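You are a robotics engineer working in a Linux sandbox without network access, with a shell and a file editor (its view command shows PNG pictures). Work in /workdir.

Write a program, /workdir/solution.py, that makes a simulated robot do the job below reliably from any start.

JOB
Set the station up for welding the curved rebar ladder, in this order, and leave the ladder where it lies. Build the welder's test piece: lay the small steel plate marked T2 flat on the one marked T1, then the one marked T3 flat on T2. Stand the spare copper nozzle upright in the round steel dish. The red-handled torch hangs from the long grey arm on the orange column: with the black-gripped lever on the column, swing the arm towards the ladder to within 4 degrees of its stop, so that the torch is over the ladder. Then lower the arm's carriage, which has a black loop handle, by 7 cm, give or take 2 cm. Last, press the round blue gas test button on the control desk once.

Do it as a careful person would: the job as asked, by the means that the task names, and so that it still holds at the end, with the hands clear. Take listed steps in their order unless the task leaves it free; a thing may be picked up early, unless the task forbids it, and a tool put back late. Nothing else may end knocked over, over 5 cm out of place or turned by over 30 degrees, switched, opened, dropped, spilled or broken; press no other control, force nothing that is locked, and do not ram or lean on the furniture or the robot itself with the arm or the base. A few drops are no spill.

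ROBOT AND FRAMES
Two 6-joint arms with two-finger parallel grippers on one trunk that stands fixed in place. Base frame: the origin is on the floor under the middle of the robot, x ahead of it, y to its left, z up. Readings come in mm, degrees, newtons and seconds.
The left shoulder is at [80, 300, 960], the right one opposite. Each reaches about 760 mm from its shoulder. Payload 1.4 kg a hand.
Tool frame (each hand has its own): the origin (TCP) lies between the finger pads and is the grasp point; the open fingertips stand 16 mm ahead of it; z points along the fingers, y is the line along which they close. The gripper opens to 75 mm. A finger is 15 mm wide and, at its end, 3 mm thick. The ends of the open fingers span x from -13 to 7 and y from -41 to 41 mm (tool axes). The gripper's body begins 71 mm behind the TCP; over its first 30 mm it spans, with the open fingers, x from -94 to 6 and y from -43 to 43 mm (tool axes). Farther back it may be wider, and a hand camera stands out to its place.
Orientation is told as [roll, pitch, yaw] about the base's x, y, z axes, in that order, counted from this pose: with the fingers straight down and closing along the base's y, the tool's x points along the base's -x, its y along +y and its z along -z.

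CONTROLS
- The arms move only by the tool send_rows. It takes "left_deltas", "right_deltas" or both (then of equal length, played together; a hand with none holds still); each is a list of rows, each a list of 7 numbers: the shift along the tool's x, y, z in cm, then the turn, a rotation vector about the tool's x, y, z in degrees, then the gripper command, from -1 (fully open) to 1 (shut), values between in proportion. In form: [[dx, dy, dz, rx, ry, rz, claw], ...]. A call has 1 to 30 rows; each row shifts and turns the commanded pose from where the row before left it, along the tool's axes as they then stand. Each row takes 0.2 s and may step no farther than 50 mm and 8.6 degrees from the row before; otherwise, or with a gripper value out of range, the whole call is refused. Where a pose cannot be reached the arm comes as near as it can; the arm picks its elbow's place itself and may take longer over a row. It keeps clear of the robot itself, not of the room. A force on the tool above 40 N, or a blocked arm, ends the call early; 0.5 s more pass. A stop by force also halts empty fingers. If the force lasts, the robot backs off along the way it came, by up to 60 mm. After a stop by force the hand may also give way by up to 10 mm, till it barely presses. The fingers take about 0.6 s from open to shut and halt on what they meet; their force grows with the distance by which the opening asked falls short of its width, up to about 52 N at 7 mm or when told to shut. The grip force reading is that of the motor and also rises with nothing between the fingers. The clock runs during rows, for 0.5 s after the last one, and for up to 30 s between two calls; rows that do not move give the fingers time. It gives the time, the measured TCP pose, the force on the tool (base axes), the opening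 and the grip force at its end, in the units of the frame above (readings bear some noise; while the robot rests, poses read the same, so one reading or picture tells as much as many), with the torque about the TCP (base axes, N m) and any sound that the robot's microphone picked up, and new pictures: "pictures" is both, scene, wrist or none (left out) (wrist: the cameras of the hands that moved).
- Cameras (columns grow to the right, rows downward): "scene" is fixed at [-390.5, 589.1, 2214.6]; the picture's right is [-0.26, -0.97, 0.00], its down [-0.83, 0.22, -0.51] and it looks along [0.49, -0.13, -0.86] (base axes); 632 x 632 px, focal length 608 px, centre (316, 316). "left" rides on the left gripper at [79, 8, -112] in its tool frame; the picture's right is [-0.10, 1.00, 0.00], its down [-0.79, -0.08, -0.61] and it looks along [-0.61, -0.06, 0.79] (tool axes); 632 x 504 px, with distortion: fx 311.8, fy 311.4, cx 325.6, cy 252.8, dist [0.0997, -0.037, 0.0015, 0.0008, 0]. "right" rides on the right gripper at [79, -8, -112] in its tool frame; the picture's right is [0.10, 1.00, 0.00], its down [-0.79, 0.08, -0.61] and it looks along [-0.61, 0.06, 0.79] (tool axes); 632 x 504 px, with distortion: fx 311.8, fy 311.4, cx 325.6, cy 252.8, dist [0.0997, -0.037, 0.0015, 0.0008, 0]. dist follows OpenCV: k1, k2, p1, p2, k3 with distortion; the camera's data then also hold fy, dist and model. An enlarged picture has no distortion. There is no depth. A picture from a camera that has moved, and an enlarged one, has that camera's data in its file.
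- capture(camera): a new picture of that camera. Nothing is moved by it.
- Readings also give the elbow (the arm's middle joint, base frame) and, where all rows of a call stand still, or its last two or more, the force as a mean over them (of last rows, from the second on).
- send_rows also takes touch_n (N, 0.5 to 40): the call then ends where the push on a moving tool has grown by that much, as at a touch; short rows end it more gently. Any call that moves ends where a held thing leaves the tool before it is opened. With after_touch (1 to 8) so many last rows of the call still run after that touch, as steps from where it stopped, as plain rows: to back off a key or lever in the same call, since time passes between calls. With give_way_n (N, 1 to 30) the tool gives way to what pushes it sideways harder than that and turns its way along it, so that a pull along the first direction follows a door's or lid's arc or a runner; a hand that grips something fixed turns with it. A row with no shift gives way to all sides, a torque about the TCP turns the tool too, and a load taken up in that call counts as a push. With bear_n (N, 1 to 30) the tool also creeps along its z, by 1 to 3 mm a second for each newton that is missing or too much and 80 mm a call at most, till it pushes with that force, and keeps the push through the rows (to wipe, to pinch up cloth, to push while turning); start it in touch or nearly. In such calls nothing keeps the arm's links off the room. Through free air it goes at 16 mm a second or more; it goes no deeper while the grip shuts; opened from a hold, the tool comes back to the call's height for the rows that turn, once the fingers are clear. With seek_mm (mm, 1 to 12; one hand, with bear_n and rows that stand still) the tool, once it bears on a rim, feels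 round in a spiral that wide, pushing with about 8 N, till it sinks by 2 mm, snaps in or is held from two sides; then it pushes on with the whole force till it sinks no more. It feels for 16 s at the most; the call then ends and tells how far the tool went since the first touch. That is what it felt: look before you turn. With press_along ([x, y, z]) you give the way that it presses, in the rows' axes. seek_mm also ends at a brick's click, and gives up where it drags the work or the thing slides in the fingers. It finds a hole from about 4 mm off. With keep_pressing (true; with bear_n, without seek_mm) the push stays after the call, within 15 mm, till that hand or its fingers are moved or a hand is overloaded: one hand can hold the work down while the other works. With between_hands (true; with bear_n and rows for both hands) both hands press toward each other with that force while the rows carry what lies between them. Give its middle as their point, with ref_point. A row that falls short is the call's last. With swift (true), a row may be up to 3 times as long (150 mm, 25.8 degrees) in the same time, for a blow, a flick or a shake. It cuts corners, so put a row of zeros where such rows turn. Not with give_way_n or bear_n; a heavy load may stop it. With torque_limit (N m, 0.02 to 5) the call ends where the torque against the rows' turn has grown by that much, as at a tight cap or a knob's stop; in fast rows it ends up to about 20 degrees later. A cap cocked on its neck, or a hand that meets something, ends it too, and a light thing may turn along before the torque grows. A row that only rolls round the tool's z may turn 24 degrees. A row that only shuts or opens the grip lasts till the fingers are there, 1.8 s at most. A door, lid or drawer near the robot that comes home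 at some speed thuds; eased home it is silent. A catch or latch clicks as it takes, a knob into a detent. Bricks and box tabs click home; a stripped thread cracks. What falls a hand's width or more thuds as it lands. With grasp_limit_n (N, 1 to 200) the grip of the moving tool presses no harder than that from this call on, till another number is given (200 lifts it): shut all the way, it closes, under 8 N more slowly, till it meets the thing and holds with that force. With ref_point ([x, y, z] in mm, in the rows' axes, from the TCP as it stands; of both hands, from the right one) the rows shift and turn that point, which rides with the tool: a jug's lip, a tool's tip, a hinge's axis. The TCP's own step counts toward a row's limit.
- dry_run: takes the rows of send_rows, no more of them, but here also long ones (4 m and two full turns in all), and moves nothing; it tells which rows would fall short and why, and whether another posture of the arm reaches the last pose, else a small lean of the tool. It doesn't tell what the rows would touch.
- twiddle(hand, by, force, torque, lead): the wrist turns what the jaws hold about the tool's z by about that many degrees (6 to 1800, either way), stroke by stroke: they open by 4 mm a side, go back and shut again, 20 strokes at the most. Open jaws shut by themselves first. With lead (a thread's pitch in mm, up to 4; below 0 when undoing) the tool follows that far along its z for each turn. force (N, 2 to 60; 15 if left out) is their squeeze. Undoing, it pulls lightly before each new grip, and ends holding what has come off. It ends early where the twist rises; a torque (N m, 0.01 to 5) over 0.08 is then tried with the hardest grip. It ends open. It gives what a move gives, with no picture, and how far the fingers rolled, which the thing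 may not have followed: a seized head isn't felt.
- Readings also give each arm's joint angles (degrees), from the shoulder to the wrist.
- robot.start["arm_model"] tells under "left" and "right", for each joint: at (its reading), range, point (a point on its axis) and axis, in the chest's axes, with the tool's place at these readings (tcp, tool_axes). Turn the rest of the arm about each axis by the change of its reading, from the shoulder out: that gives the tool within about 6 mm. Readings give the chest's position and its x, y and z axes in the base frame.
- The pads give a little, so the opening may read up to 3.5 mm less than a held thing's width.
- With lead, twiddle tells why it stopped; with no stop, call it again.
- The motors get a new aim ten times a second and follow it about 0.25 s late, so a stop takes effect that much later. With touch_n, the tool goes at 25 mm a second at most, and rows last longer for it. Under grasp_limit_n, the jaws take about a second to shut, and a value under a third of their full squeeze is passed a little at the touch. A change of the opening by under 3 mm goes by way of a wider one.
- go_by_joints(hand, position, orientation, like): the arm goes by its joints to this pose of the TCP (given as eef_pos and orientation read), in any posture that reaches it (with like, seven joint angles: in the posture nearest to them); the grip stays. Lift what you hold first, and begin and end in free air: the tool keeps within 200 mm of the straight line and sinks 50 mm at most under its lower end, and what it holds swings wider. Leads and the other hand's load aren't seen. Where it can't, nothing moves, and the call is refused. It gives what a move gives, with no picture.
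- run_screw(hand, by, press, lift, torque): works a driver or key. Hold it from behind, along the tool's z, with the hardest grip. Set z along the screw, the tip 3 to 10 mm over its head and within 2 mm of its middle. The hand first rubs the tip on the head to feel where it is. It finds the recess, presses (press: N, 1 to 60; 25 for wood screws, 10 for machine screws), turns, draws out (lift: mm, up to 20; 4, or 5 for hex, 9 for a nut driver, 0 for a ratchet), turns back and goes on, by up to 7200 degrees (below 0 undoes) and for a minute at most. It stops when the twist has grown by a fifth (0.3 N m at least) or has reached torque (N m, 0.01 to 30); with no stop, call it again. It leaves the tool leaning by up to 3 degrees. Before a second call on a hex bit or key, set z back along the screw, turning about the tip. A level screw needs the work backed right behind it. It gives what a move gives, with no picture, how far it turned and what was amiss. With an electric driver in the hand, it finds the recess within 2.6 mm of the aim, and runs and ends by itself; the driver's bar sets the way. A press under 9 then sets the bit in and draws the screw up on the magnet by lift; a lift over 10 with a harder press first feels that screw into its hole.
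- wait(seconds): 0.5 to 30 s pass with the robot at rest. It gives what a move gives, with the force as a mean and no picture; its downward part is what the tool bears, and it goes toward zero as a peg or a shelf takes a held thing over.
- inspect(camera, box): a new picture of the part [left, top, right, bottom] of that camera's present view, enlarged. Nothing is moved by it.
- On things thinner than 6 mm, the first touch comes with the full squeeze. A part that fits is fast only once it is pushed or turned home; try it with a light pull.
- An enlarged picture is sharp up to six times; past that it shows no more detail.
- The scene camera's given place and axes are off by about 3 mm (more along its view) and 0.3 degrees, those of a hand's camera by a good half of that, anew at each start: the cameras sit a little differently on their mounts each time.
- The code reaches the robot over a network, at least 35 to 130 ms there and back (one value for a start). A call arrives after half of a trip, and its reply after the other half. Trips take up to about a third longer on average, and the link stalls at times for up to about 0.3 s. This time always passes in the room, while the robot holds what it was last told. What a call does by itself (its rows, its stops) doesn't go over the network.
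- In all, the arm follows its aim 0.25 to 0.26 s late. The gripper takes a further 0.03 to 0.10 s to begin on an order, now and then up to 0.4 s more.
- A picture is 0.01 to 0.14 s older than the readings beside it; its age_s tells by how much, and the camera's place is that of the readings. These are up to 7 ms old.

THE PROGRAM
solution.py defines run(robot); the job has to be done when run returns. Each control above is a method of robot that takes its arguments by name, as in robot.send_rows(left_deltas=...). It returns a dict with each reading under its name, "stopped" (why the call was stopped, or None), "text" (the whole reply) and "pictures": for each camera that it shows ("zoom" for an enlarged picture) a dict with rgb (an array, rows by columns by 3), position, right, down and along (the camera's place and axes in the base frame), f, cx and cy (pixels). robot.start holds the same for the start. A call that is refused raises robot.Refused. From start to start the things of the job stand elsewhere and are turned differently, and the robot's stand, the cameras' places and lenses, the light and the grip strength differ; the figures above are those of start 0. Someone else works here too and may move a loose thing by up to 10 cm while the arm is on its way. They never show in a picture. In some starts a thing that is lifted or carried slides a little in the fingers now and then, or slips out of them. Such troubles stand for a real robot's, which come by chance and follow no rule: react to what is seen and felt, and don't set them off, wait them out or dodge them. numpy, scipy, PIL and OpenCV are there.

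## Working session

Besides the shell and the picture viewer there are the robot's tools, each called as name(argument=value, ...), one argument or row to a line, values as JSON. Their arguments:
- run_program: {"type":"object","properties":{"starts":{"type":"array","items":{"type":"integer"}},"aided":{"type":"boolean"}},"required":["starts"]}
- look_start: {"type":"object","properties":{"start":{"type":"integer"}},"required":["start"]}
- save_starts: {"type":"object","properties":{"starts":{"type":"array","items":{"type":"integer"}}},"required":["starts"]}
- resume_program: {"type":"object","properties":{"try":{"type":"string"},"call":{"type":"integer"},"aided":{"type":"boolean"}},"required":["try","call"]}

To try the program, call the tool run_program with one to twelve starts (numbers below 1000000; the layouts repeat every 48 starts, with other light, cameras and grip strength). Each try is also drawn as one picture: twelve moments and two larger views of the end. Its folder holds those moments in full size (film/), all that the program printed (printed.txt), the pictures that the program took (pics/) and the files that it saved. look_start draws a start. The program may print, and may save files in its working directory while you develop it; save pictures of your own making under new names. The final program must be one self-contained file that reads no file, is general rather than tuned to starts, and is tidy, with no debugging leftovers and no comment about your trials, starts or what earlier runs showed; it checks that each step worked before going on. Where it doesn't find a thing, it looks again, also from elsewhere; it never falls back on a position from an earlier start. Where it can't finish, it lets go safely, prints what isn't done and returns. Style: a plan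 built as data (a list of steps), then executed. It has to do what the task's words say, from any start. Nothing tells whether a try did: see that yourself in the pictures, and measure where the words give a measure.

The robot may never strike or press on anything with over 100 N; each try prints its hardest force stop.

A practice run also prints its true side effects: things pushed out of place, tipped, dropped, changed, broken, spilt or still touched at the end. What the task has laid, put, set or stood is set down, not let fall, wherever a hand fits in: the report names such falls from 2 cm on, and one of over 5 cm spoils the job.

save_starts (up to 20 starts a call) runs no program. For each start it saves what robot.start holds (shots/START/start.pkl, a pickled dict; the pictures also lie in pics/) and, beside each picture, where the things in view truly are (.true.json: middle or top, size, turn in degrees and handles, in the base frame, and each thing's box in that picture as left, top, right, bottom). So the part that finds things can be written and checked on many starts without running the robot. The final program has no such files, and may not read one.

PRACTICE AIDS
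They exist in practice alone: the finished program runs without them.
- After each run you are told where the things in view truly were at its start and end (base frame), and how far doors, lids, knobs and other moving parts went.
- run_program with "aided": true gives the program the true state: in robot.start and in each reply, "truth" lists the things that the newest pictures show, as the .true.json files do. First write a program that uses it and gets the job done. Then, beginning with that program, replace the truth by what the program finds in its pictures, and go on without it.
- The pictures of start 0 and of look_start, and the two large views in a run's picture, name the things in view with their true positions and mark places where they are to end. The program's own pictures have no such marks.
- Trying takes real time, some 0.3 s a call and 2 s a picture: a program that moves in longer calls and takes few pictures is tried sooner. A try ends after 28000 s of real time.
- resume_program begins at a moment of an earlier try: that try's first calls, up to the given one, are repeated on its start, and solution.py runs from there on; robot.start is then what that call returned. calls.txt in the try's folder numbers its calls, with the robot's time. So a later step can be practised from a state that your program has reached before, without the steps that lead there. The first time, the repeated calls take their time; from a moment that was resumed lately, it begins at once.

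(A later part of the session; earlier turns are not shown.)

```bash
cd /workdir; cat src/d_vision.py src/e_room.py
```

```text
# ---------------------------------------------------------------- flat tops as references

class Surface:
    """The marks on a flat top as the scene camera sees them; a hand's picture is located by them.

    What is darker than the share `shade` of the top's brightness counts as a thing lying on it.
    """

    def __init__(self, station, views, xs, ys, z, shade):
        x, y = np.meshgrid(np.arange(*xs), np.arange(*ys), indexing='ij')
        self.corner, self.shade = (xs[0], ys[0]), shade
        self.points = apply(station, np.dstack([x, y, np.full(x.shape, z)]))
        layers = [self.marks(view) for view in views]
        count = sum(bare.astype(np.float32) for _, bare in layers)
        self.image = sum(marks for marks, _ in layers) / np.maximum(count, 1)
        self.room = ndimage.distance_transform_edt(np.any([self.plain(view) for view in views], 0))

    def plain(self, view):
        """Where the view shows nothing lying on the top."""
        grey = np.exp(view.sample(log_grey(view), self.points)).clip(0, 255).astype(np.uint8)
        odd = (abs(np.log(grey + 1.0) - np.log(cv2.medianBlur(grey, 61) + 1.0)) > 0.2).astype(np.uint8)
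        parts, _ = ndimage.label(cv2.dilate(odd, np.ones((7, 7))))
        return view.sees(self.points) & (grey > 70) & ((parts == 0) | (np.bincount(parts.ravel())[parts] < 900))

    def bare_around(self, x, y):
        """How far the top is bare around these places of the station's frame."""
        return self.room[(x - self.corner[0]).astype(int), (y - self.corner[1]).astype(int)]

    def marks(self, view):
        """The top's fine contrast in the view, and where it is seen bare."""
        seen = view.sees(self.points)
        grey = view.sample(blur(view.rgb[..., 1:].mean(2), 0.6), self.points)
        level = np.percentile(grey[seen], 60) if seen.any() else 255
        bare = cv2.erode((seen & (grey > self.shade * level)).astype(np.uint8), np.ones((7, 7))).astype(np.float32)
        fine, coarse = (blur(np.log(grey + 5) * bare, s) / (blur(bare, s) + 1e-6) for s in (1.2, 7))
        return np.clip(fine - coarse, -0.05, 0.05) * bare, bare > 0

    def match(self, view, search):
        """Pairs of points and pixels that show the same marks and agree with each other."""
        half, pad = 22, 22 + search
        marks, bare = self.marks(view)
        image = np.pad(self.image, pad)
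        cells, moves = [], []
        for i, j in zip(*grid(np.arange(half, bare.shape[0] - half, 16), np.arange(half, bare.shape[1] - half, 16))):
            patch = np.s_[i - half:i + half, j - half:j + half]
            sight = view.eye - self.points[i, j]
            if length(sight) > 560 or sight[2] < 0.3 * length(sight) or bare[patch].mean() < 0.85:
                continue
            fit = cv2.matchTemplate(image[i:i + 2 * pad, j:j + 2 * pad], marks[patch], cv2.TM_CCOEFF_NORMED)
            a, b = np.unravel_index(fit.argmax(), fit.shape)
            if fit[a, b] > 0.45 and 0 < a < 2 * search and 0 < b < 2 * search:
                cells.append((i, j))
                moves.append((a + vertex(*fit[a - 1:a + 2, b]) - search, b + vertex(*fit[a, b - 1:b + 2]) - search))
        if len(cells) < 10:
            return None
        cells, moves = np.array(cells), np.array(moves)
        _, agree = cv2.findHomography(np.float32(cells), np.float32(cells + moves), cv2.RANSAC, 1 + search / 40)
        agree = np.zeros(len(cells), bool) if agree is None else agree.ravel() > 0
        if agree.sum() < (10 if search < 30 else 16):
            return None
        seen = self.points[tuple(cells[agree].T)]
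        steps = np.array([self.points[1, 0], self.points[0, 1]]) - self.points[0, 0]
        return seen + moves[agree] @ steps, view.project(seen)

    def locate(self, arm, view):
        """Improve the arm's calibration and the view's pose; False if the marks are not recognised."""
        doubt = arm.doubt + np.diag(PLAY ** 2)
        for searches in ([(12, 4)] if arm.calibrated else []) + [(75, 10, 4)]:
            for search in searches:
                pairs = self.match(view, search)
                if pairs is None:
                    break
                learnt = arm.learn(lambda pose: (view.project(pairs[0], pose) - pairs[1]).ravel(), doubt)
                view.pose = arm.camera_pose(learnt[0])
            if pairs is not None and np.median(length(view.project(pairs[0]) - pairs[1])) < 1.2:
                (arm.error, arm.doubt), arm.calibrated = learnt, True
                return True
            view.pose = arm.camera_pose()
        return False


def vertex(before, top, after):
    """Where between three samples their parabola peaks."""
    return np.clip(0.5 * (before - after) / np.minimum(before - 2 * top + after, -1e-9), -0.5, 0.5)


# ---------------------------------------------------------------- fitting outlines

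Fit = namedtuple('Fit', 'pose support shown')
MOTIONS = np.eye(6)
SLIDING, ON_TABLE = MOTIONS[:2], MOTIONS[[0, 1, 5]]


def stretch(start, end, dark_left):
    """Samples (point, tangent, flag) along an edge; the flag tells that its left is the darker side."""
    start, end = np.array(start, float), np.array(end, float)
    count = max(int(length(end - start) / 3), 1)
    return [np.r_[start + (end - start) * (k + 0.5) / count, (end - start) / length(end - start), dark_left]
            for k in range(count)]


def fit_outline(view, image, outline, pose, free, spans):
    """Move a thing by its `free` motions until its outline(pose, view) lies on the edges, searching `spans` mm."""
    for span in spans:
        samples = np.array(outline(pose, view))
        points = apply(pose, samples[:, :3])
        shown = view.sees(points)
        if shown.sum() < 10:
            return Fit(pose, 0.0, 0.0)
        samples, pixels = samples[shown], view.project(points[shown])
        along = view.project(apply(pose, samples[:, :3] + samples[:, 3:6])) - pixels
        right = np.c_[-along[:, 1], along[:, 0]] / (length(along)[:, None] + 1e-9)
        reach = max(span / view.grain(place_of(pose)), 2.5)
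        steps = np.arange(-round(2 * reach) - 2, round(2 * reach) + 3) / 2
        across = (pixels[:, None] + steps[:, None] * right[:, None]).astype(np.float32)
        profile = cv2.remap(image, across, None, cv2.INTER_LINEAR, borderMode=cv2.BORDER_REPLICATE)
        slope = np.gradient(np.exp(profile), axis=1) * 2 / np.exp(ndimage.uniform_filter1d(profile, 21, axis=1))
        slope = np.where(samples[:, 6:] > 0, slope, abs(slope))
        best = (np.tanh(slope / 0.3) * (1 - 0.5 * (steps / steps[-1]) ** 2))[:, 1:-1].argmax(1) + 1
        around = [slope[np.arange(len(best)), best + k] for k in (-1, 0, 1)]
        target, strength = steps[best] + vertex(*around) / 2, ramp(around[1], 0.006, 0.03)

        def moved(change):
            return pose @ from_vector(change @ free)

        def misses(change):
            return ((view.project(apply(moved(change), samples[:, :3])) - pixels) * right).sum(1) - target

        change = least_squares(lambda c: np.r_[misses(c) * strength, c * 0.1 * min(reach / span, 1)],
                               np.zeros(len(free)), loss='cauchy', f_scale=max(reach / 4, 0.7), max_nfev=15).x
        support = np.mean(strength * (abs(misses(change)) < max(1.2, 0.4 * reach)))
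        pose = moved(change)
    return Fit(pose, support, shown.mean())


def best_of(fits):
    return max((fit for fit in fits if fit), key=lambda fit: fit.support, default=None)


def log_grey(view):
    return np.log(blur(view.rgb.mean(2) + 12, 0.8))


def patch_of_table(centre, reach, z, cell):
    """A square grid of points at height z."""
    steps = np.arange(-reach, reach + cell, cell)
    x, y = np.meshgrid(centre[0] + steps, centre[1] + steps, indexing='ij')
    return np.dstack([x, y, np.full(x.shape, z)])


def search_outline(view, samples, centre, reach, z, yaws, count):
    """The best `count` poses, within reach of the centre, for a level outline at height z."""
    cell, border = 2.0, int(length(samples[:, :2]).max() / 2) + 2
    points = patch_of_table(centre, reach + border * cell, z, cell)
    steep = view.eye[2] - z > 0.27 * length(view.eye - points)
    seen = cv2.erode((view.sees(points) & steep).astype(np.uint8), np.ones((3, 3))) > 0
    image = blur(view.sample(blur(log_grey(view), max(0.8 / view.grain(np.r_[centre[:2], z]), 0.3)), points), 0.6)
    down, right = np.gradient(image)
    size = len(points) - 2 * border
    best, best_yaw = np.zeros((size, size), np.float32), np.zeros((size, size))
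    layers = {}
    for yaw in yaws:
        turned = turn('z', yaw)
        total = np.zeros((size, size), np.float32)
        for point, tangent in zip(apply(turned, samples[:, :3]), apply(turned, samples[:, 3:6])):
            heading = round(np.degrees(np.arctan2(tangent[1], tangent[0])) / 6) % 30
            if heading not in layers:
                c, s = np.cos(np.radians(6 * heading)), np.sin(np.radians(6 * heading))
                contrast = np.maximum(abs(s * down - c * right) - abs(c * down + s * right), 0)
                layers[heading] = np.where(seen, np.tanh(contrast / 0.05), 0.3).astype(np.float32)
            i, j = np.round(point[:2] / cell).astype(int) + border
            total += layers[heading][i:i + size, j:j + size]
        best_yaw[total > best] = yaw
        best = np.maximum(best, total)
    peaks = np.argwhere((best == ndimage.maximum_filter(best, 9)) & (best > 0.38 * len(samples)))
    peaks = sorted(peaks, key=lambda p: -best[tuple(p)])[:count]
    return [flat(*points[i + border, j + border], best_yaw[i, j]) for i, j in peaks]


# ---------------------------------------------------------------- the plates
# A plate's frame lies in the middle of its underside, x along its length.

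PLATE, BEVEL = np.array([69.8, 44.8, 10.0]), np.array([0, 0, 0.6])
PLATE_CORNERS = np.array([(x * PLATE[0] / 2, y * PLATE[1] / 2, z) for z in (0, PLATE[2])
                          for x, y in ((-1, -1), (1, -1), (1, 1), (-1, 1))])
PLATE_BODY = np.r_[np.column_stack(grid(np.linspace(-35, 35, 5), (-22.5, 0, 22.5), [0])), PLATE_CORNERS[4:]]
LETTER_T = [[(-29.7, 13), (-20.3, 13)], [(-25, 13), (-25, 1.4)]]
DIGITS = {
    'T1': [[(-16.5, 11), (-13, 13), (-13, 1.4)], [(-16.5, 1.4), (-9.4, 1.4)]],
    'T2': [[(-16.5, 10.6), (-15.3, 12.6), (-13, 13.1), (-10.8, 12.4), (-10, 10.3), (-11, 8), (-15.5, 3.8),
            (-16.7, 1.4), (-9.6, 1.4)]],
    'T3': [[(-16.5, 10.8), (-15, 12.7), (-13, 13.1), (-10.8, 12.4), (-10.1, 10.5), (-11.2, 8.2), (-14, 7.5),
            (-11, 6.8), (-9.8, 4.5), (-10.8, 2), (-13.2, 1.2), (-15.6, 2), (-16.8, 3.8)]],
}
Sighting = namedtuple('Sighting', 'fit mark')


def plate_outline(pose, view):
    eye = apply(inverse(pose), [view.eye])[0]
    low, high, samples = PLATE_CORNERS[:4], PLATE_CORNERS[4:], []
    outward = np.array([(0, -1, 0), (1, 0, 0), (0, 1, 0), (-1, 0, 0)])
    facing = (outward * (eye - low)).sum(1) / length(eye) > 0.3 * view.grain(place_of(pose))
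    for a, b in ((0, 1), (1, 2), (2, 3), (3, 0)):
        if facing[a]:
            samples += stretch(low[a], low[b], True) + stretch(high[b] - BEVEL, high[a] - BEVEL, True)
        else:
            samples += stretch(high[a], high[b], False)
        if facing[a] != facing[b]:
            samples += 2 * stretch(low[b], high[b], False)
    return samples


def top_outline(pose=None, view=None):
    return [sample for k in range(4) for sample in stretch(PLATE_CORNERS[4 + k], PLATE_CORNERS[4 + (k + 1) % 4], False)]


def read_mark(view, pose):
    """The mark on the plate at this pose, or None where it cannot be read."""
    x, y = np.meshgrid(np.arange(-34, -4, 0.5), np.arange(-3.5, 18, 0.5))
    sigma = np.hypot(0.8, 1.6 * view.grain(place_of(pose)))

    def drawn(strokes):
        image = np.zeros((4 * x.shape[0], 4 * x.shape[1]), np.float32)
        cv2.polylines(image, [np.int32((np.array(s) - (-34.25, -3.75)) * 8) for s in strokes], False, 1, 20)
        return blur(cv2.resize(image, x.shape[::-1], interpolation=cv2.INTER_AREA), sigma)[4:-4, 4:-4]

    readings = []
    for end in (0, 180):
        points = apply(pose @ turn('z', end), np.dstack([x, y, np.full(x.shape, PLATE[2])]))
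        if view.sees(points).mean() > 0.9:
            image = view.sample(np.log(view.rgb[..., :2].mean(2, dtype=np.float32) + 12), points)
            image = image - blur(cv2.morphologyEx(image, cv2.MORPH_OPEN, np.ones((13, 13))), 2)
            readings += [(cv2.matchTemplate(image, drawn(LETTER_T + digit), cv2.TM_CCOEFF_NORMED).max(), mark)
                         for mark, digit in DIGITS.items()]
    readings.sort(reverse=True)
    return readings[0][1] if readings and readings[0][0] > max(0.75, readings[1][0] + 0.04) else None


def find_plates(view, centre, reach, z=TABLE_Z):
    """The plates seen lying at height z within reach of the centre."""
    top = np.array(top_outline()) - (0, 0, PLATE[2], 0, 0, 0, 0)
    image, found = log_grey(view), []
    for pose in search_outline(view, top[::2], centre, reach, z + PLATE[2], np.arange(0, 180, 4), 8):
        pose = pose @ shift(z=-PLATE[2])
        fit = fit_outline(view, image, outline_for('T1', pose), pose, ON_TABLE, (5, 3, 1.5))
        if fit.support > 0.5 and fit.shown > 0.55:
            mark = read_mark(view, fit.pose)
            if mark or fit.support > 0.8:
                found.append(Sighting(fit, mark))
    found.sort(key=lambda seen: -seen.fit.support - bool(seen.mark))
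    return [seen for k, seen in enumerate(found) if all(apart(seen.fit.pose, f.fit.pose) > 35 for f in found[:k])]


# ---------------------------------------------------------------- the nozzle and the dish
# Their frames lie in the middle of their feet.

def ring(radius, z, count=16):
    return place_of(turn('z', np.arange(count) * 360 / count) @ shift(radius, 0, z))


NOZZLE_RADIUS, NOZZLE_HEIGHT = 12.25, 73.0
NOZZLE = np.r_[ring(NOZZLE_RADIUS, 0), ring(NOZZLE_RADIUS, 47), ring(10, NOZZLE_HEIGHT)]
NOZZLE_MIDDLE = shift(z=NOZZLE_HEIGHT / 2)
DISH_RADIUS, DISH_HEIGHT, DISH_FLOOR, DISH_FLOOR_RADIUS = 73.5, 42.0, 14.0, 60.0


def nozzle_outline(pose, view):
    hull = cv2.convexHull(view.project(apply(pose, NOZZLE)).astype(np.float32), returnPoints=False).ravel()
    return [sample for a, b in zip(hull, np.roll(hull, -1)) for sample in stretch(NOZZLE[a], NOZZLE[b], False)]


def dish_outline(pose=None, view=None):
    rim = ring(DISH_RADIUS, DISH_HEIGHT, 80)
    return [sample for a, b in zip(rim, np.roll(rim, -1, 0)) for sample in stretch(a, b, False)]


def copper_match(view, copper, poses):
    """For nozzle poses close to each other: how much more copper shows inside the outline than around it."""
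    middle = place_of(NOZZLE_MIDDLE)
    spokes = np.array(nozzle_outline(poses[len(poses) // 2], view))[:, :3] - middle
    inside, around = (view.sample(copper, apply(poses, middle + spokes * scale)).mean(-1)
                      for scale in ((0.65, 0.65, 0.85), (1.5, 1.5, 1.15)))
    return inside - around


def find_nozzle(view, centre, reach, z=TABLE_Z, lying=False):
    """The nozzle standing or lying on a floor at height z within reach of the centre, or None."""
    copper, image = colour_maps(view)['copper'], log_grey(view)
    height = z + (NOZZLE_RADIUS if lying else NOZZLE_HEIGHT / 2)
    attitudes = turn('z', np.arange(0, 360, 15)) @ turn('y', 90) if lying else [np.eye(4)]
    points = patch_of_table(centre, reach, height, 3)
    blobs = blur(view.sample(copper, points), 2.5)
    peaks = np.argwhere((blobs == ndimage.maximum_filter(blobs, 17)) & (blobs > 0.3))
    found = []
    for peak in sorted(peaks, key=lambda p: -blobs[tuple(p)])[:10]:
        places = shift(*patch_of_table(points[tuple(peak)], 36, height, 3).reshape(-1, 3).T)
        poses = [places @ attitude @ inverse(NOZZLE_MIDDLE) for attitude in attitudes]
        scores = np.array([copper_match(view, copper, some) for some in poses])
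        for k in np.argsort(-scores.max(1))[:4]:
            if scores[k].max() > 0.45:
                fit = fit_outline(view, image, nozzle_outline, poses[k][scores[k].argmax()],
                                  MOTIONS[1:4] if lying else SLIDING, (4, 2, 1.2))
                found.append(fit._replace(support=(fit.support + copper_match(view, copper, fit.pose[None])[0]) / 2))
    return best_of(fit for fit in found if fit.support > 0.58 and fit.shown > 0.6)


def find_dish(view, centre, reach):
    """The dish within reach of the centre, or None."""
    image, rim = log_grey(view), np.array(dish_outline()) - (0, 0, DISH_HEIGHT, 0, 0, 0, 0)
    fits = [fit_outline(view, image, dish_outline, pose @ shift(z=-DISH_HEIGHT), SLIDING, (6, 5))
            for pose in search_outline(view, rim, centre, reach, TABLE_Z + DISH_HEIGHT, [0], 3)]
    return best_of(fit for fit in fits if fit.support > 0.6 and fit.shown > 0.5)


def outline_for(name, pose):
    """The outline by which a resting thing is fitted; a stacked plate shows only its top for sure."""
    return {'nozzle': nozzle_outline, 'dish': dish_outline}.get(name, top_outline if pose[2, 3] > TABLE_Z + 5 else plate_outline)


# ---------------------------------------------------------------- what is in the way

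Solid = namedtuple('Solid', 'name frame half rounding')
Boom = namedtuple('Boom', 'swing handle_z')
BOOM_AT_STOP, SWING_RANGE, HANDLE_RANGE = -17.0, (0.0, 32.0), (1158.0, 1268.0)
LEVER_Z, LEVER_GRIP, LEVER_RADIUS = 1036.0, (188.0, 284.0), 13.5
HANDLE_OUT, HANDLE_HALF, HANDLE_RADIUS = 191.0, 64.0, 9.0


def block(name, frame, low, high, rounding=0.0):
    """A box between two corners of a frame; rounded fully, it is a rod or a ball."""
    low, high = np.array(low, float), np.array(high, float)
    return Solid(name, inverse(frame @ shift(*(low + high) / 2)), (high - low) / 2 - rounding, rounding)


def gap(solid, points):
    beyond = abs(apply(solid.frame, points)) - solid.half
    return length(np.maximum(beyond, 0)) + np.minimum(beyond.max(-1), 0) - solid.rounding


def fixed_solids(station):
    robot, box = np.eye(4), station @ flat(249, -142, 0, -21.6)
    return [block('robot', robot, (-80, -437, 0), (177, 437, 862)),
            block('robot', robot, (-85, -35, 800), (-15, 35, 1700), 35),
            block('robot', robot, (15, 255, 800), (105, 345, 985), 45),
            block('robot', robot, (15, -345, 800), (105, -255, 985), 45),
            block('table', station, (TABLE_FRONT, TABLE_RIGHT, 0), (2000, TABLE_LEFT, TABLE_Z)),
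            block('table', station, (312, -2000, 0), (2000, -250, TABLE_Z)),
            block('brush', station, (305, -640, TABLE_Z), (420, -360, 942)),
            block('jig', station, (435, -830, TABLE_Z), (620, -725, 960)),
            block('ladder', station, (585, -1800, TABLE_Z), (2000, -250, 945)),
            block('pinch box', box, (-5, -15, 0), (380, 105, 1100)),
            block('hose', station, (150, -200, 0), (270, -60, 1070), 20),
            block('column', station, (-62, -62, 0), (62, 62, 1600), 55),
            block('desk', station, (-674, -284, 0), (-110, -72, DESK_Z)),
            block('knobs', station, (-560, -172, DESK_Z), (-135, -116, 958)),
            block('panel', station, (-674, -105, DESK_Z), (-288, -60, 1065)),
            block('stop', station, (-650, -258, DESK_Z), (-590, -198, 980))]


def boom_frame(station, swing, z=0.0):
    """The frame that turns with the torch arm: x along it, the lever and the handle towards -y."""
    return station @ flat(0, 0, z, BOOM_AT_STOP + swing)


def boom_solids(station, swing, handle_z):
    hub, carriage = boom_frame(station, swing, LEVER_Z), boom_frame(station, swing, handle_z)
    return [block('lever', hub, (-14, -LEVER_GRIP[1], -14), (14, 0, 14), 14),
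            block('handle', carriage, (-73, -HANDLE_OUT - 9, -9), (73, -130, 9), 9),
            block('boom', carriage, (-330, -139, -46), (1400, -50, 42)),
            block('feeder', carriage, (-340, -162, 66), (0, 0, 260))]


# ---------------------------------------------------------------- finding a way

class Surroundings:
    """The solids around one arm, and ways between them."""

    def __init__(self, arm, solids, load=()):
        self.arm, self.solids, self.load = arm, solids, np.reshape(load, (-1, 3))

    def clearance(self, q, opening=None, touching=()):
        """Distance from the arm and its load to the nearest solid; the fingers may meet those named."""
        if len(q) > 1000:
            return np.concatenate([self.clearance(q[i:i + 1000], opening, touching) for i in range(0, len(q), 1000)])
        centres, radii = self.arm.spheres(np.nan_to_num(q), self.arm.opening if opening is None else opening, self.load)
        low, high = centres.reshape(-1, 3).min(0), centres.reshape(-1, 3).max(0)
        nearest = np.full(q.shape[:-1], 100.0)
        for solid in self.solids:
            if gap(solid, [(low + high) / 2])[0] < length(high - low) / 2 + 150:
                gaps = gap(solid, centres) - radii
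                if solid.name in touching:
                    gaps = np.where(radii > 0, gaps, 14 + 8 * gaps)
                nearest = np.minimum(nearest, gaps.min(-1))
        return np.where(self.arm.slack(q) >= 0, nearest, -100)

    def leg(self, start, end):
        """Joint angles along one leg: by the joints, or in a straight line when carrying."""
        if len(self.load):
            return self.arm.joints_for(np.array(between(*self.arm.true_links(np.array([start, end]))[-1], 15)))
        return line(start, end, int(abs(end - start).max() / 2.5) + 2)[1:]

    def stations(self, q):
        """Postures near q, higher up or closer in, that a way may pass through."""
        pose = self.arm.true_links(q)[-1]
        inward = place_of(self.arm.base) - place_of(pose)
        inward = inward[:2] / length(inward[:2])
        ups, ins = grid((0, 30, 65) if len(self.load) else (0, 70, 150), (0, 70, 160))
        near = self.arm.joints_for(shift(inward[0] * ins, inward[1] * ins, ups)[1:] @ pose)
        return near if len(self.load) else np.r_[near, [np.r_[q[0], posture] for posture in FOLDED]]

    def route(self, goal, room):
        """Joint aims to the goal that keep `room` mm clear where they can."""
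        if self.arm.slack(goal) < 0:
            raise Trouble(f'the {self.arm.side} hand cannot reach its goal')
        start = np.clip(self.arm.aim, JOINT_LOW + 0.01, JOINT_HIGH - 0.01)
        least = min(room / 2, self.clearance(np.array([start, goal])).min() - 1)

        def cost(a, b):
            way = self.leg(a, b)
            clear = self.clearance(way)
            if clear.min() < least:
                return np.inf
            places = place_of(self.arm.true_links(np.r_[[a], way])[-1])
            height = np.maximum(places[1:, 2] - places[0, 2].clip(max=TABLE_Z + 50), 0) if len(self.load) else 0
            steps = length(np.diff(places, axis=0)) + 2 * abs(b - a).max() / len(way)
            return 30 + (steps * (1 + height / 25 + 8 * np.maximum(1 - clear / room, 0))).sum()

        if self.clearance(self.leg(start, goal)).min() >= min(room, least + 1):
            return self.leg(start, goal)
        nodes = np.r_[self.stations(start), self.stations(goal)]
        nodes = np.r_[[start, goal], nodes[self.clearance(nodes) > least]]
        total, before, done = np.r_[0, np.full(len(nodes) - 1, np.inf)], {}, np.zeros(len(nodes), bool)
        while not done[1]:
            here = np.where(done, np.inf, total).argmin()
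            if done[here] or np.isinf(total[here]):
                raise Trouble(f'there is no clear way for the {self.arm.side} arm')
            done[here] = True
            for there in np.flatnonzero(~done & (total > total[here] + 30) & (total[1] > total[here] + 30)):
                through = total[here] + cost(nodes[here], nodes[there])
                if through < total[there]:
                    total[there], before[there] = through, here
        legs, here = [], 1
        while here:
            legs.insert(0, self.leg(nodes[before[here]], nodes[here]))
            here = before[here]
        return np.concatenate(legs)
```

```bash
cd /workdir; cat src/f_cell.py src/g_planning.py
```

```text
# ---------------------------------------------------------------- the robot at the station

PLATES = ('T1', 'T2', 'T3')
Load = namedtuple('Load', 'arm name held opening')
THINGS = PLATES + ('nozzle', 'dish')
TILES = [(x, y, TABLE_Z) for x in (160, 410) for y in (-1340, -1110, -880, -650, -420)]
DESK_TILES = [(x, -200, DESK_Z) for x in (-250, -530)]


def solid_of(name, pose):
    if name == 'dish':
        return [block(name, pose @ turn('z', yaw), (-71, -29, 0), (71, 29, DISH_HEIGHT)) for yaw in (0, 45, 90, 135)]
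    corners = NOZZLE if name == 'nozzle' else PLATE_CORNERS
    return [block(name, pose, corners.min(0), corners.max(0))]


def pointing_at(arm, point, leans, distances):
    """Hand poses whose fingers point at the point, with the yaw (from straight out), lean and distance of each."""
    outward = point[:2] - place_of(arm.base)[:2]
    yaw, lean, distance = grid((-60, -40, -20, 0, 20, 40, 60), leans, distances)
    heading = np.degrees(np.arctan2(outward[1], outward[0])) + yaw
    return shift(*point) @ turn('z', heading) @ turn('y', 180 - lean) @ shift(z=-distance), yaw, lean, distance


class Cell:
    """What is known of the station and the things on it, and how the arms look and move there."""

    def __init__(self, robot):
        self.robot, self.arms = robot, [Arm(robot, 'left'), Arm(robot, 'right')]
        self.scene = View(robot.start['pictures']['scene'])
        self.station = self.table = self.desk = None
        self.places, self.hints, self.parked = {}, [], set()
        self.unseen, self.handled = set(), set()
        self.load = self.boom = self.handle_start = None
        self.handle_unseen = self.pressed = False

    def under(self, name, pose):
        """What the thing would rest on in this pose."""
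        return ['table'] + [other for other, place in self.places.items() if other in PLATES and other != name
                            and apart(place, pose) < 25 and place[2, 3] < pose[2, 3] - 5]

    def rests_on(self, name, base):
        """Whether the thing was last seen, or last put, upright and well within the base."""
        if name not in self.places or base not in self.places:
            return False
        on_base = inverse(self.places[base]) @ self.places[name]
        floor, leeway = (DISH_FLOOR, DISH_FLOOR_RADIUS - NOZZLE_RADIUS) if base == 'dish' else (PLATE[2], PLATE[:2] * 0.3)
        return abs(on_base[2, 3] - floor) < 4 and length(on_base[:2, 3] / leeway) < 1 and on_base[2, 2] > 0.99

    def covered(self, name):
        return any(name in self.under(other, self.places[other]) for other in PLATES if other in self.places)

    def load_points(self, arm):
        """Points that outline what the hand holds, in the tool frame."""
        if not self.load or self.load.arm is not arm:
            return np.zeros((0, 3))
        return apply(self.load.held, NOZZLE[::2] if self.load.name == 'nozzle' else PLATE_BODY)

    # ---- moving

    def surroundings(self, arm, without=(), load=(), alone=False, boom=None):
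        """What the arm has to keep clear of; `alone` leaves the other arm out."""
        boom = boom or self.boom
        booms = [boom] if boom else zip(*grid(np.linspace(*SWING_RANGE, 3), HANDLE_RANGE))
        solids = fixed_solids(self.station) + [solid for boom in booms for solid in boom_solids(self.station, *boom)]
        solids += [solid for name, pose in self.places.items() for solid in solid_of(name, pose)]
        for other in self.arms:
            if other is not arm and not alone:
                centres, radii = other.spheres(other.joints, other.opening)
                solids += [block('arm', shift(*c), [-r] * 3, [r] * 3, r) for c, r in zip(centres, radii + 15) if r > 25]
        return Surroundings(arm, [solid for solid in solids if solid.name not in without], load)

    def go(self, arm, goal):
        """Take the arm to these joint angles through free air."""
        load = self.load_points(arm)
        around = self.surroundings(arm, [self.load.name] if len(load) else (), load)
        way = around.route(goal, 25 if arm.calibrated else 60)
        self.parked.discard(arm)
        arm.send(way, 45)
        lag = to_vector(inverse(arm.aimed_pose()) @ arm.true_pose())
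        if length(lag[:3]) > 45 or length(lag[3:]) > 10:
            arm.restart()
            raise Trouble(f'the {arm.side} arm fell short of its aim')

    def park(self, arm):
        """Fold the arm where it is clear of everything and hides least from the scene camera."""
        if arm in self.parked:
            return
        points = apply(self.station, np.column_stack(grid(np.arange(60, 460, 60), np.arange(-1420, -500, 60), 900)))
        q = np.array([np.r_[azimuth, posture] for azimuth in range(-120, 21, 10) for posture in FOLDED])
        centres, radii = arm.spheres(q, arm.opening)
        sights = (points - self.scene.eye) / length(points - self.scene.eye)[:, None]
        offsets = centres[:, radii > 25] - self.scene.eye
        aside = length(offsets)[..., None] ** 2 - (offsets @ sights.T) ** 2
        hidden = (aside < (radii[radii > 25, None] + 30) ** 2).any(1).mean(1)
        cramped = np.maximum(90 - self.surroundings(arm, without=['robot']).clearance(q), 0)
        self.go(arm, q[np.argmin(400 * hidden + cramped + abs(q[:, 0] + 40) / 15)])
        self.parked.add(arm)

    # ---- looking

    def enlarged(self, centre, reach):
        """The scene camera's enlarged picture of a place, or None if it lies out of its view."""
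        pixel, half = self.scene.project([centre])[0], reach / self.scene.grain(centre)
        size = self.scene.rgb.shape[0]
        if (pixel < -half / 2).any() or (pixel > size + half / 2).any():
            return None
        corner = np.clip(pixel - half, 0, size - 2 * half)
        box = [int(value) for value in np.r_[corner, corner + 2 * half]]
        return View(self.robot.inspect(camera='scene', box=box)['pictures']['zoom'])

    def view(self, arm):
        """A picture from the hand's camera, located by the marks on the table or on the desk."""
        view = arm.view()
        free, view.valid = view.valid, arm.free_pixels(view, arm.opening, self.load_points(arm))
        if not self.table.locate(arm, view):
            self.desk.locate(arm, view)
        view.valid = free
        return view

    def views_of(self, arm, point, lean=25, near=140):
        """Pictures of a place from the hand's camera, each from another side."""
        poses, yaws, leans, distances = pointing_at(arm, point, range(5, 120, 10), range(90, 420, 30))
        self.make_room_for(arm)
        for side, more_lean, farther in ((0, 0, 0), (40, 10, 50), (-40, -10, 90)):
            q = arm.joints_for(poses)
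            cost = abs(distances - near - farther) + 3 * abs(leans - lean - more_lean) + 1.5 * abs(yaws - side)
            usable = (self.surroundings(arm).clearance(q) > (35 if arm.calibrated else 70)) & (arm.slack(q) > 4)
            if usable.any():
                self.go(arm, q[np.where(usable, cost, np.inf).argmin()])
                yield self.view(arm)

    def sightings(self, view, names, centre, reach):
        """Fits of the named things that the view shows on the table near the centre."""
        found = {}
        if set(names) & set(PLATES):
            levels = {self.level_of(name) + PLATE[2] * bool(self.unseen) for name in PLATES
                      if name in self.places and length(place_of(self.places[name]) - centre) < 1.5 * reach}
            for z in np.arange(TABLE_Z, max(levels, default=TABLE_Z) + 1, PLATE[2])[:3]:
                for fit, mark in find_plates(view, centre, reach, z):
                    if not mark:
                        self.hints.append(place_of(fit.pose))
                    elif z == TABLE_Z + PLATE[2] * (len(self.under(mark, fit.pose)) - 1):
                        found[mark] = fit
        if 'dish' in names:
            found['dish'] = find_dish(view, centre, reach)
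        if 'nozzle' in names:
            found['nozzle'] = self.spot_nozzle(view, centre, reach)
        return {name: fit for name, fit in found.items() if name in names and fit and self.on_table(fit.pose)}

    def on_table(self, pose):
        x, y, _ = place_of(inverse(self.station) @ pose)
        return TABLE_FRONT < x < TABLE_BACK and TABLE_RIGHT < y < TABLE_LEFT

    def spot_nozzle(self, view, centre, reach):
        """The nozzle in the dish or on the table; once it has been handled it may be lying."""
        dish, handled, fits = self.places.get('dish'), 'nozzle' in self.handled, []
        floors = [TABLE_Z] + [TABLE_Z + DISH_FLOOR] * (dish is not None and handled)
        for z, lying in itertools.product(floors, {False, handled}):
            fit = find_nozzle(view, centre, reach, z, lying)
            if fit and (z > TABLE_Z) == (dish is not None and apart(fit.pose @ NOZZLE_MIDDLE, dish) < DISH_RADIUS):
                as_put = 'nozzle' in self.places and length(place_of(fit.pose) - place_of(self.places['nozzle'])) < 15
                fits.append(fit._replace(support=fit.support + 0.2 * as_put - 0.05 * lying))
        return best_of(fits)

    def take_note(self, names, *looks):
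        """Note the best sighting of each thing in these (view, centre, reach); returns the names seen."""
        found = [self.sightings(view, names, centre, reach) for view, centre, reach in looks]
        seen = set().union(*found)
        self.places.update({name: best_of(fits.get(name) for fits in found).pose for name in seen})
        self.unseen -= seen
        return seen

    def level_of(self, name):
        return TABLE_Z + 10 * round((self.places[name][2, 3] - TABLE_Z) / 10) if name in self.places else TABLE_Z

    def survey(self, names=THINGS):
        """Clear the scene camera's view and note where it shows the things."""
        for arm in self.arms:
            self.park(arm)
        looks = self.scene_looks(TILES)
        if self.table is None:
            views, desk_views = ([view for view, *_ in some] for some in (looks, self.scene_looks(DESK_TILES)))
            self.table = Surface(self.station, views, (TABLE_FRONT, TABLE_BACK), (TABLE_RIGHT, TABLE_LEFT), TABLE_Z, 0.55)
            self.desk = Surface(self.station, desk_views, DESK_X, DESK_Y, DESK_Z, 0)
        return self.take_note(names, *looks)

    def scene_looks(self, tiles):
        views = [(self.enlarged(centre, 230), centre, 150) for centre in apply(self.station, tiles)]
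        return [look for look in views if look[0]]

    def leads(self, name):
        """Places worth a close look for the thing, the likeliest first."""
        if name in self.places:
            yield place_of(self.places[name])
        if name in self.survey([name]):
            yield place_of(self.places[name])
        self.places.pop(name, None)
        known = [place_of(pose) for pose in self.places.values()]
        for hint in list(self.hints) * (name in PLATES):
            if all(length(hint - place) > 40 for place in known):
                known.append(hint)
                yield hint
        yield from apply(self.station, TILES)

    def find(self, name, arm=None):
        """Place the thing by a close look with a hand's camera; returns the arm that saw it."""
        if self.covered(name):
            self.unseen.discard(name)
            return arm
        for point in self.leads(name):
            looker = self.arm_near(point, arm)
            for view in itertools.islice(self.views_of(looker, point), 2):
                if name in self.take_note([name], (view, point, 150)):
                    return looker
        raise Trouble(f'{name} is nowhere to be seen')

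    def arm_near(self, point, favourite=None):
        return min(self.arms, key=lambda arm: length(point - place_of(arm.base)) - 250 * (arm is favourite))

    def make_room_for(self, arm):
        for other in self.arms:
            if other is not arm:
                self.park(other)

    def find_station(self):
        self.station = find_station([self.scene])
        if self.station is None:
            raise Trouble('the station is not recognised')


# ---------------------------------------------------------------- choosing how to move a thing

Grips = namedtuple('Grips', 'tool opening cost')
Move = namedtuple('Move', 'cost arm tool opening spot')
TIP_GAP = 1.5


def plate_grips():
    """Ways to pinch a plate by its sides or by its ends: the tool in the plate's frame."""
    opening, lean, back = grid((56, 66, FULL_OPENING), (-25, -10, 5, 20, 28, 35, 40, 44, 48, 51, 53.5, 57, 62, 68),
                               (0, 7, 14, 20, 25))
    by_ends = opening > PLATE[0]
    keep = ~by_ends | (back < 20)
    ahead = np.interp(lean, (-25, 0, 45, 68), (-9, -6, 2, 9))
    tool = turn('z', 90 * by_ends) @ shift(ahead - back, 0, TIP_GAP) @ tool_pose(0, lean)
    cost = abs(lean - 20) / 10 + np.maximum(lean - 51, 0) / 3 + back ** 2 / 50 + 6 * by_ends + 2 * (opening < 60)
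    return Grips(tool[keep], opening[keep], cost[keep])


def nozzle_grips():
    """Ways to pinch the upright nozzle."""
    lean, height = grid((-20, 0, 15, 30, 40, 48, 55, 60, 65, 70), (27, 38, 48))
    tool = shift(np.interp(lean, (-20, 0, 50, 70), (-10, -7, 4, 9)), 0, height) @ tool_pose(0, lean)
    return Grips(tool, np.full(len(tool), 60), abs(lean - 30) / 10 + (height - 27) ** 2 / 50)


def hovering(name, tool, laden):
    """Where the hand waits before it closes in on this pose, or after it leaves it."""
    up, back = [(26, 16), (26, 6), (30, 45), (40, 12)][2 * (name == 'nozzle') + laden]
    return shift(z=up) @ tool @ shift(z=-back)


def effort(cell, arm, name, poses, grips):
    """The cost of holding the thing at each pose (rows) by each grip (columns); infinite where it cannot be done."""
    tools = poses[:, None] @ grips.tool
    q = arm.joints_for(np.stack([tools, hovering(name, tools, False), hovering(name, tools, True)], 2))
    slack = arm.slack(q).min(-1)
    around = cell.surroundings(arm, without=[name], alone=True)
    cost = np.maximum(11 - slack, 0) / 2 + np.nan_to_num(abs(q[..., 0, 4] - 90)) / 20
    clear = np.zeros(slack.shape)
    for opening in np.unique(grips.opening):
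        some = (slack > 1) & (grips.opening == opening)
        if some.any():
            clear[some] = around.clearance(q[some][:, :2], opening, touching=cell.under(name, poses[0])).min(-1)
    return np.where(clear > 3, cost + np.maximum(14 - clear, 0) / 2, np.inf)


def goals_on(cell, base):
    """Poses in which a thing may be set on the base, and how far each is from the best."""
    pose = cell.places[base]
    if base == 'dish':
        radius, heading, yaw = grid((0, 15, 30), range(0, 360, 45), range(0, 360, 10))
        keep = (radius > 0) | (heading == 0)
        goals = shift(*place_of(pose)) @ turn('z', heading) @ flat(radius, 0, DISH_FLOOR, yaw - heading)
        return goals[keep], radius[keep] ** 2 / 100
    x, y, yaw = np.array([(x, y, yaw) for x, y in ((0, 0), (6, 0), (-6, 0), (0, 5), (0, -5))
                          for yaw in range(0, 360, 10)]).T
    return pose @ flat(x, y, PLATE[2], yaw), abs(wrap(yaw, 180)) ** 0.5 + np.hypot(x, y)


def free_spots(cell, name):
    """Places on the bare table where the thing may be put down for a while."""
    x, y = grid(np.arange(TABLE_FRONT + 38, 400, 20), np.arange(TABLE_RIGHT + 60, TABLE_LEFT - 60, 20))
    points = apply(cell.station, np.c_[x, y, np.full(len(x), TABLE_Z)])
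    solids = cell.surroundings(None, without=[name, 'table'], alone=True).solids
    room = np.min([gap(solid, points + (0, 0, 5)) for solid in solids], 0)
    for lost in cell.unseen & set(cell.places) - {name}:
        room = np.minimum(room, length(points - place_of(cell.places[lost])) - 170)
    return shift(*points[(room > 58) & (cell.table.bare_around(x, y) > 48)].T)


def plan_move(cell, name, base):
    """The next move that brings the thing onto the base, or first to a free spot; None if it is out of reach."""
    grips = nozzle_grips() if name == 'nozzle' else plate_grips()
    alike = turn('z', np.arange(0, 360, 10 if name == 'nozzle' else 180))
    goals, flaws = goals_on(cell, base)
    taking, laying, tools, moves = {}, {}, {}, []
    for arm in cell.arms:
        costs = grips.cost + effort(cell, arm, name, cell.places[name] @ alike, grips)
        taking[arm], tools[arm] = costs.min(0), alike[costs.argmin(0)] @ grips.tool
        laying[arm] = (flaws[:, None] + effort(cell, arm, name, goals, grips)).min(0)
        k = (taking[arm] + laying[arm]).argmin()
        moves.append(Move(taking[arm][k] + laying[arm][k], arm, tools[arm][k], grips.opening[k], None))
    if min(move.cost for move in moves) > 28:
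        spots = free_spots(cell, name)
        detours = (apart(spots, cell.places[name]) + apart(spots, cell.places[base])) / 100
        for first, second in itertools.product(cell.arms, repeat=2):
            if np.isinf(taking[first]).all() or np.isinf(laying[second]).all():
                continue
            far = np.maximum(apart(spots, first.base), apart(spots, second.base))
            for i in np.argsort(detours + np.maximum(far - 560, 0) / 15)[:24:3]:
                poses = spots[i] @ turn('z', np.arange(0, 360, 15))
                onward = (grips.cost + laying[second] + effort(cell, second, name, poses, grips)).min(1)
                onward = np.full(24, onward.min()) if name == 'nozzle' else np.minimum(onward, np.roll(onward, 12))
                costs = 20 + detours[i] + taking[first] + effort(cell, first, name, poses, grips) + onward[:, None]
                j, k = np.unravel_index(costs.argmin(), costs.shape)
                spot = poses[j] @ grips.tool[k] @ inverse(tools[first][k])
                moves.append(Move(costs[j, k], first, tools[first][k], grips.opening[k], spot))
    best = min(moves, key=lambda move: move.cost)
    return best if np.isfinite(best.cost) else None


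def best_goal(cell, goals, flaws):
    """The goal that suits the present hold on the load best."""
    arm, name, held, opening = cell.load
    sunk = min(apply(inverse(held), finger_points(1, opening))[:, 2].min() - TIP_GAP, 0)
    costs = flaws + effort(cell, arm, name, goals, Grips((shift(z=-sunk) @ inverse(held))[None], np.array([opening]), 0))[:, 0]
    if np.isinf(costs).all():
        raise Trouble(f'{name} cannot be set down as it is held')
    return goals[costs.argmin()]
```

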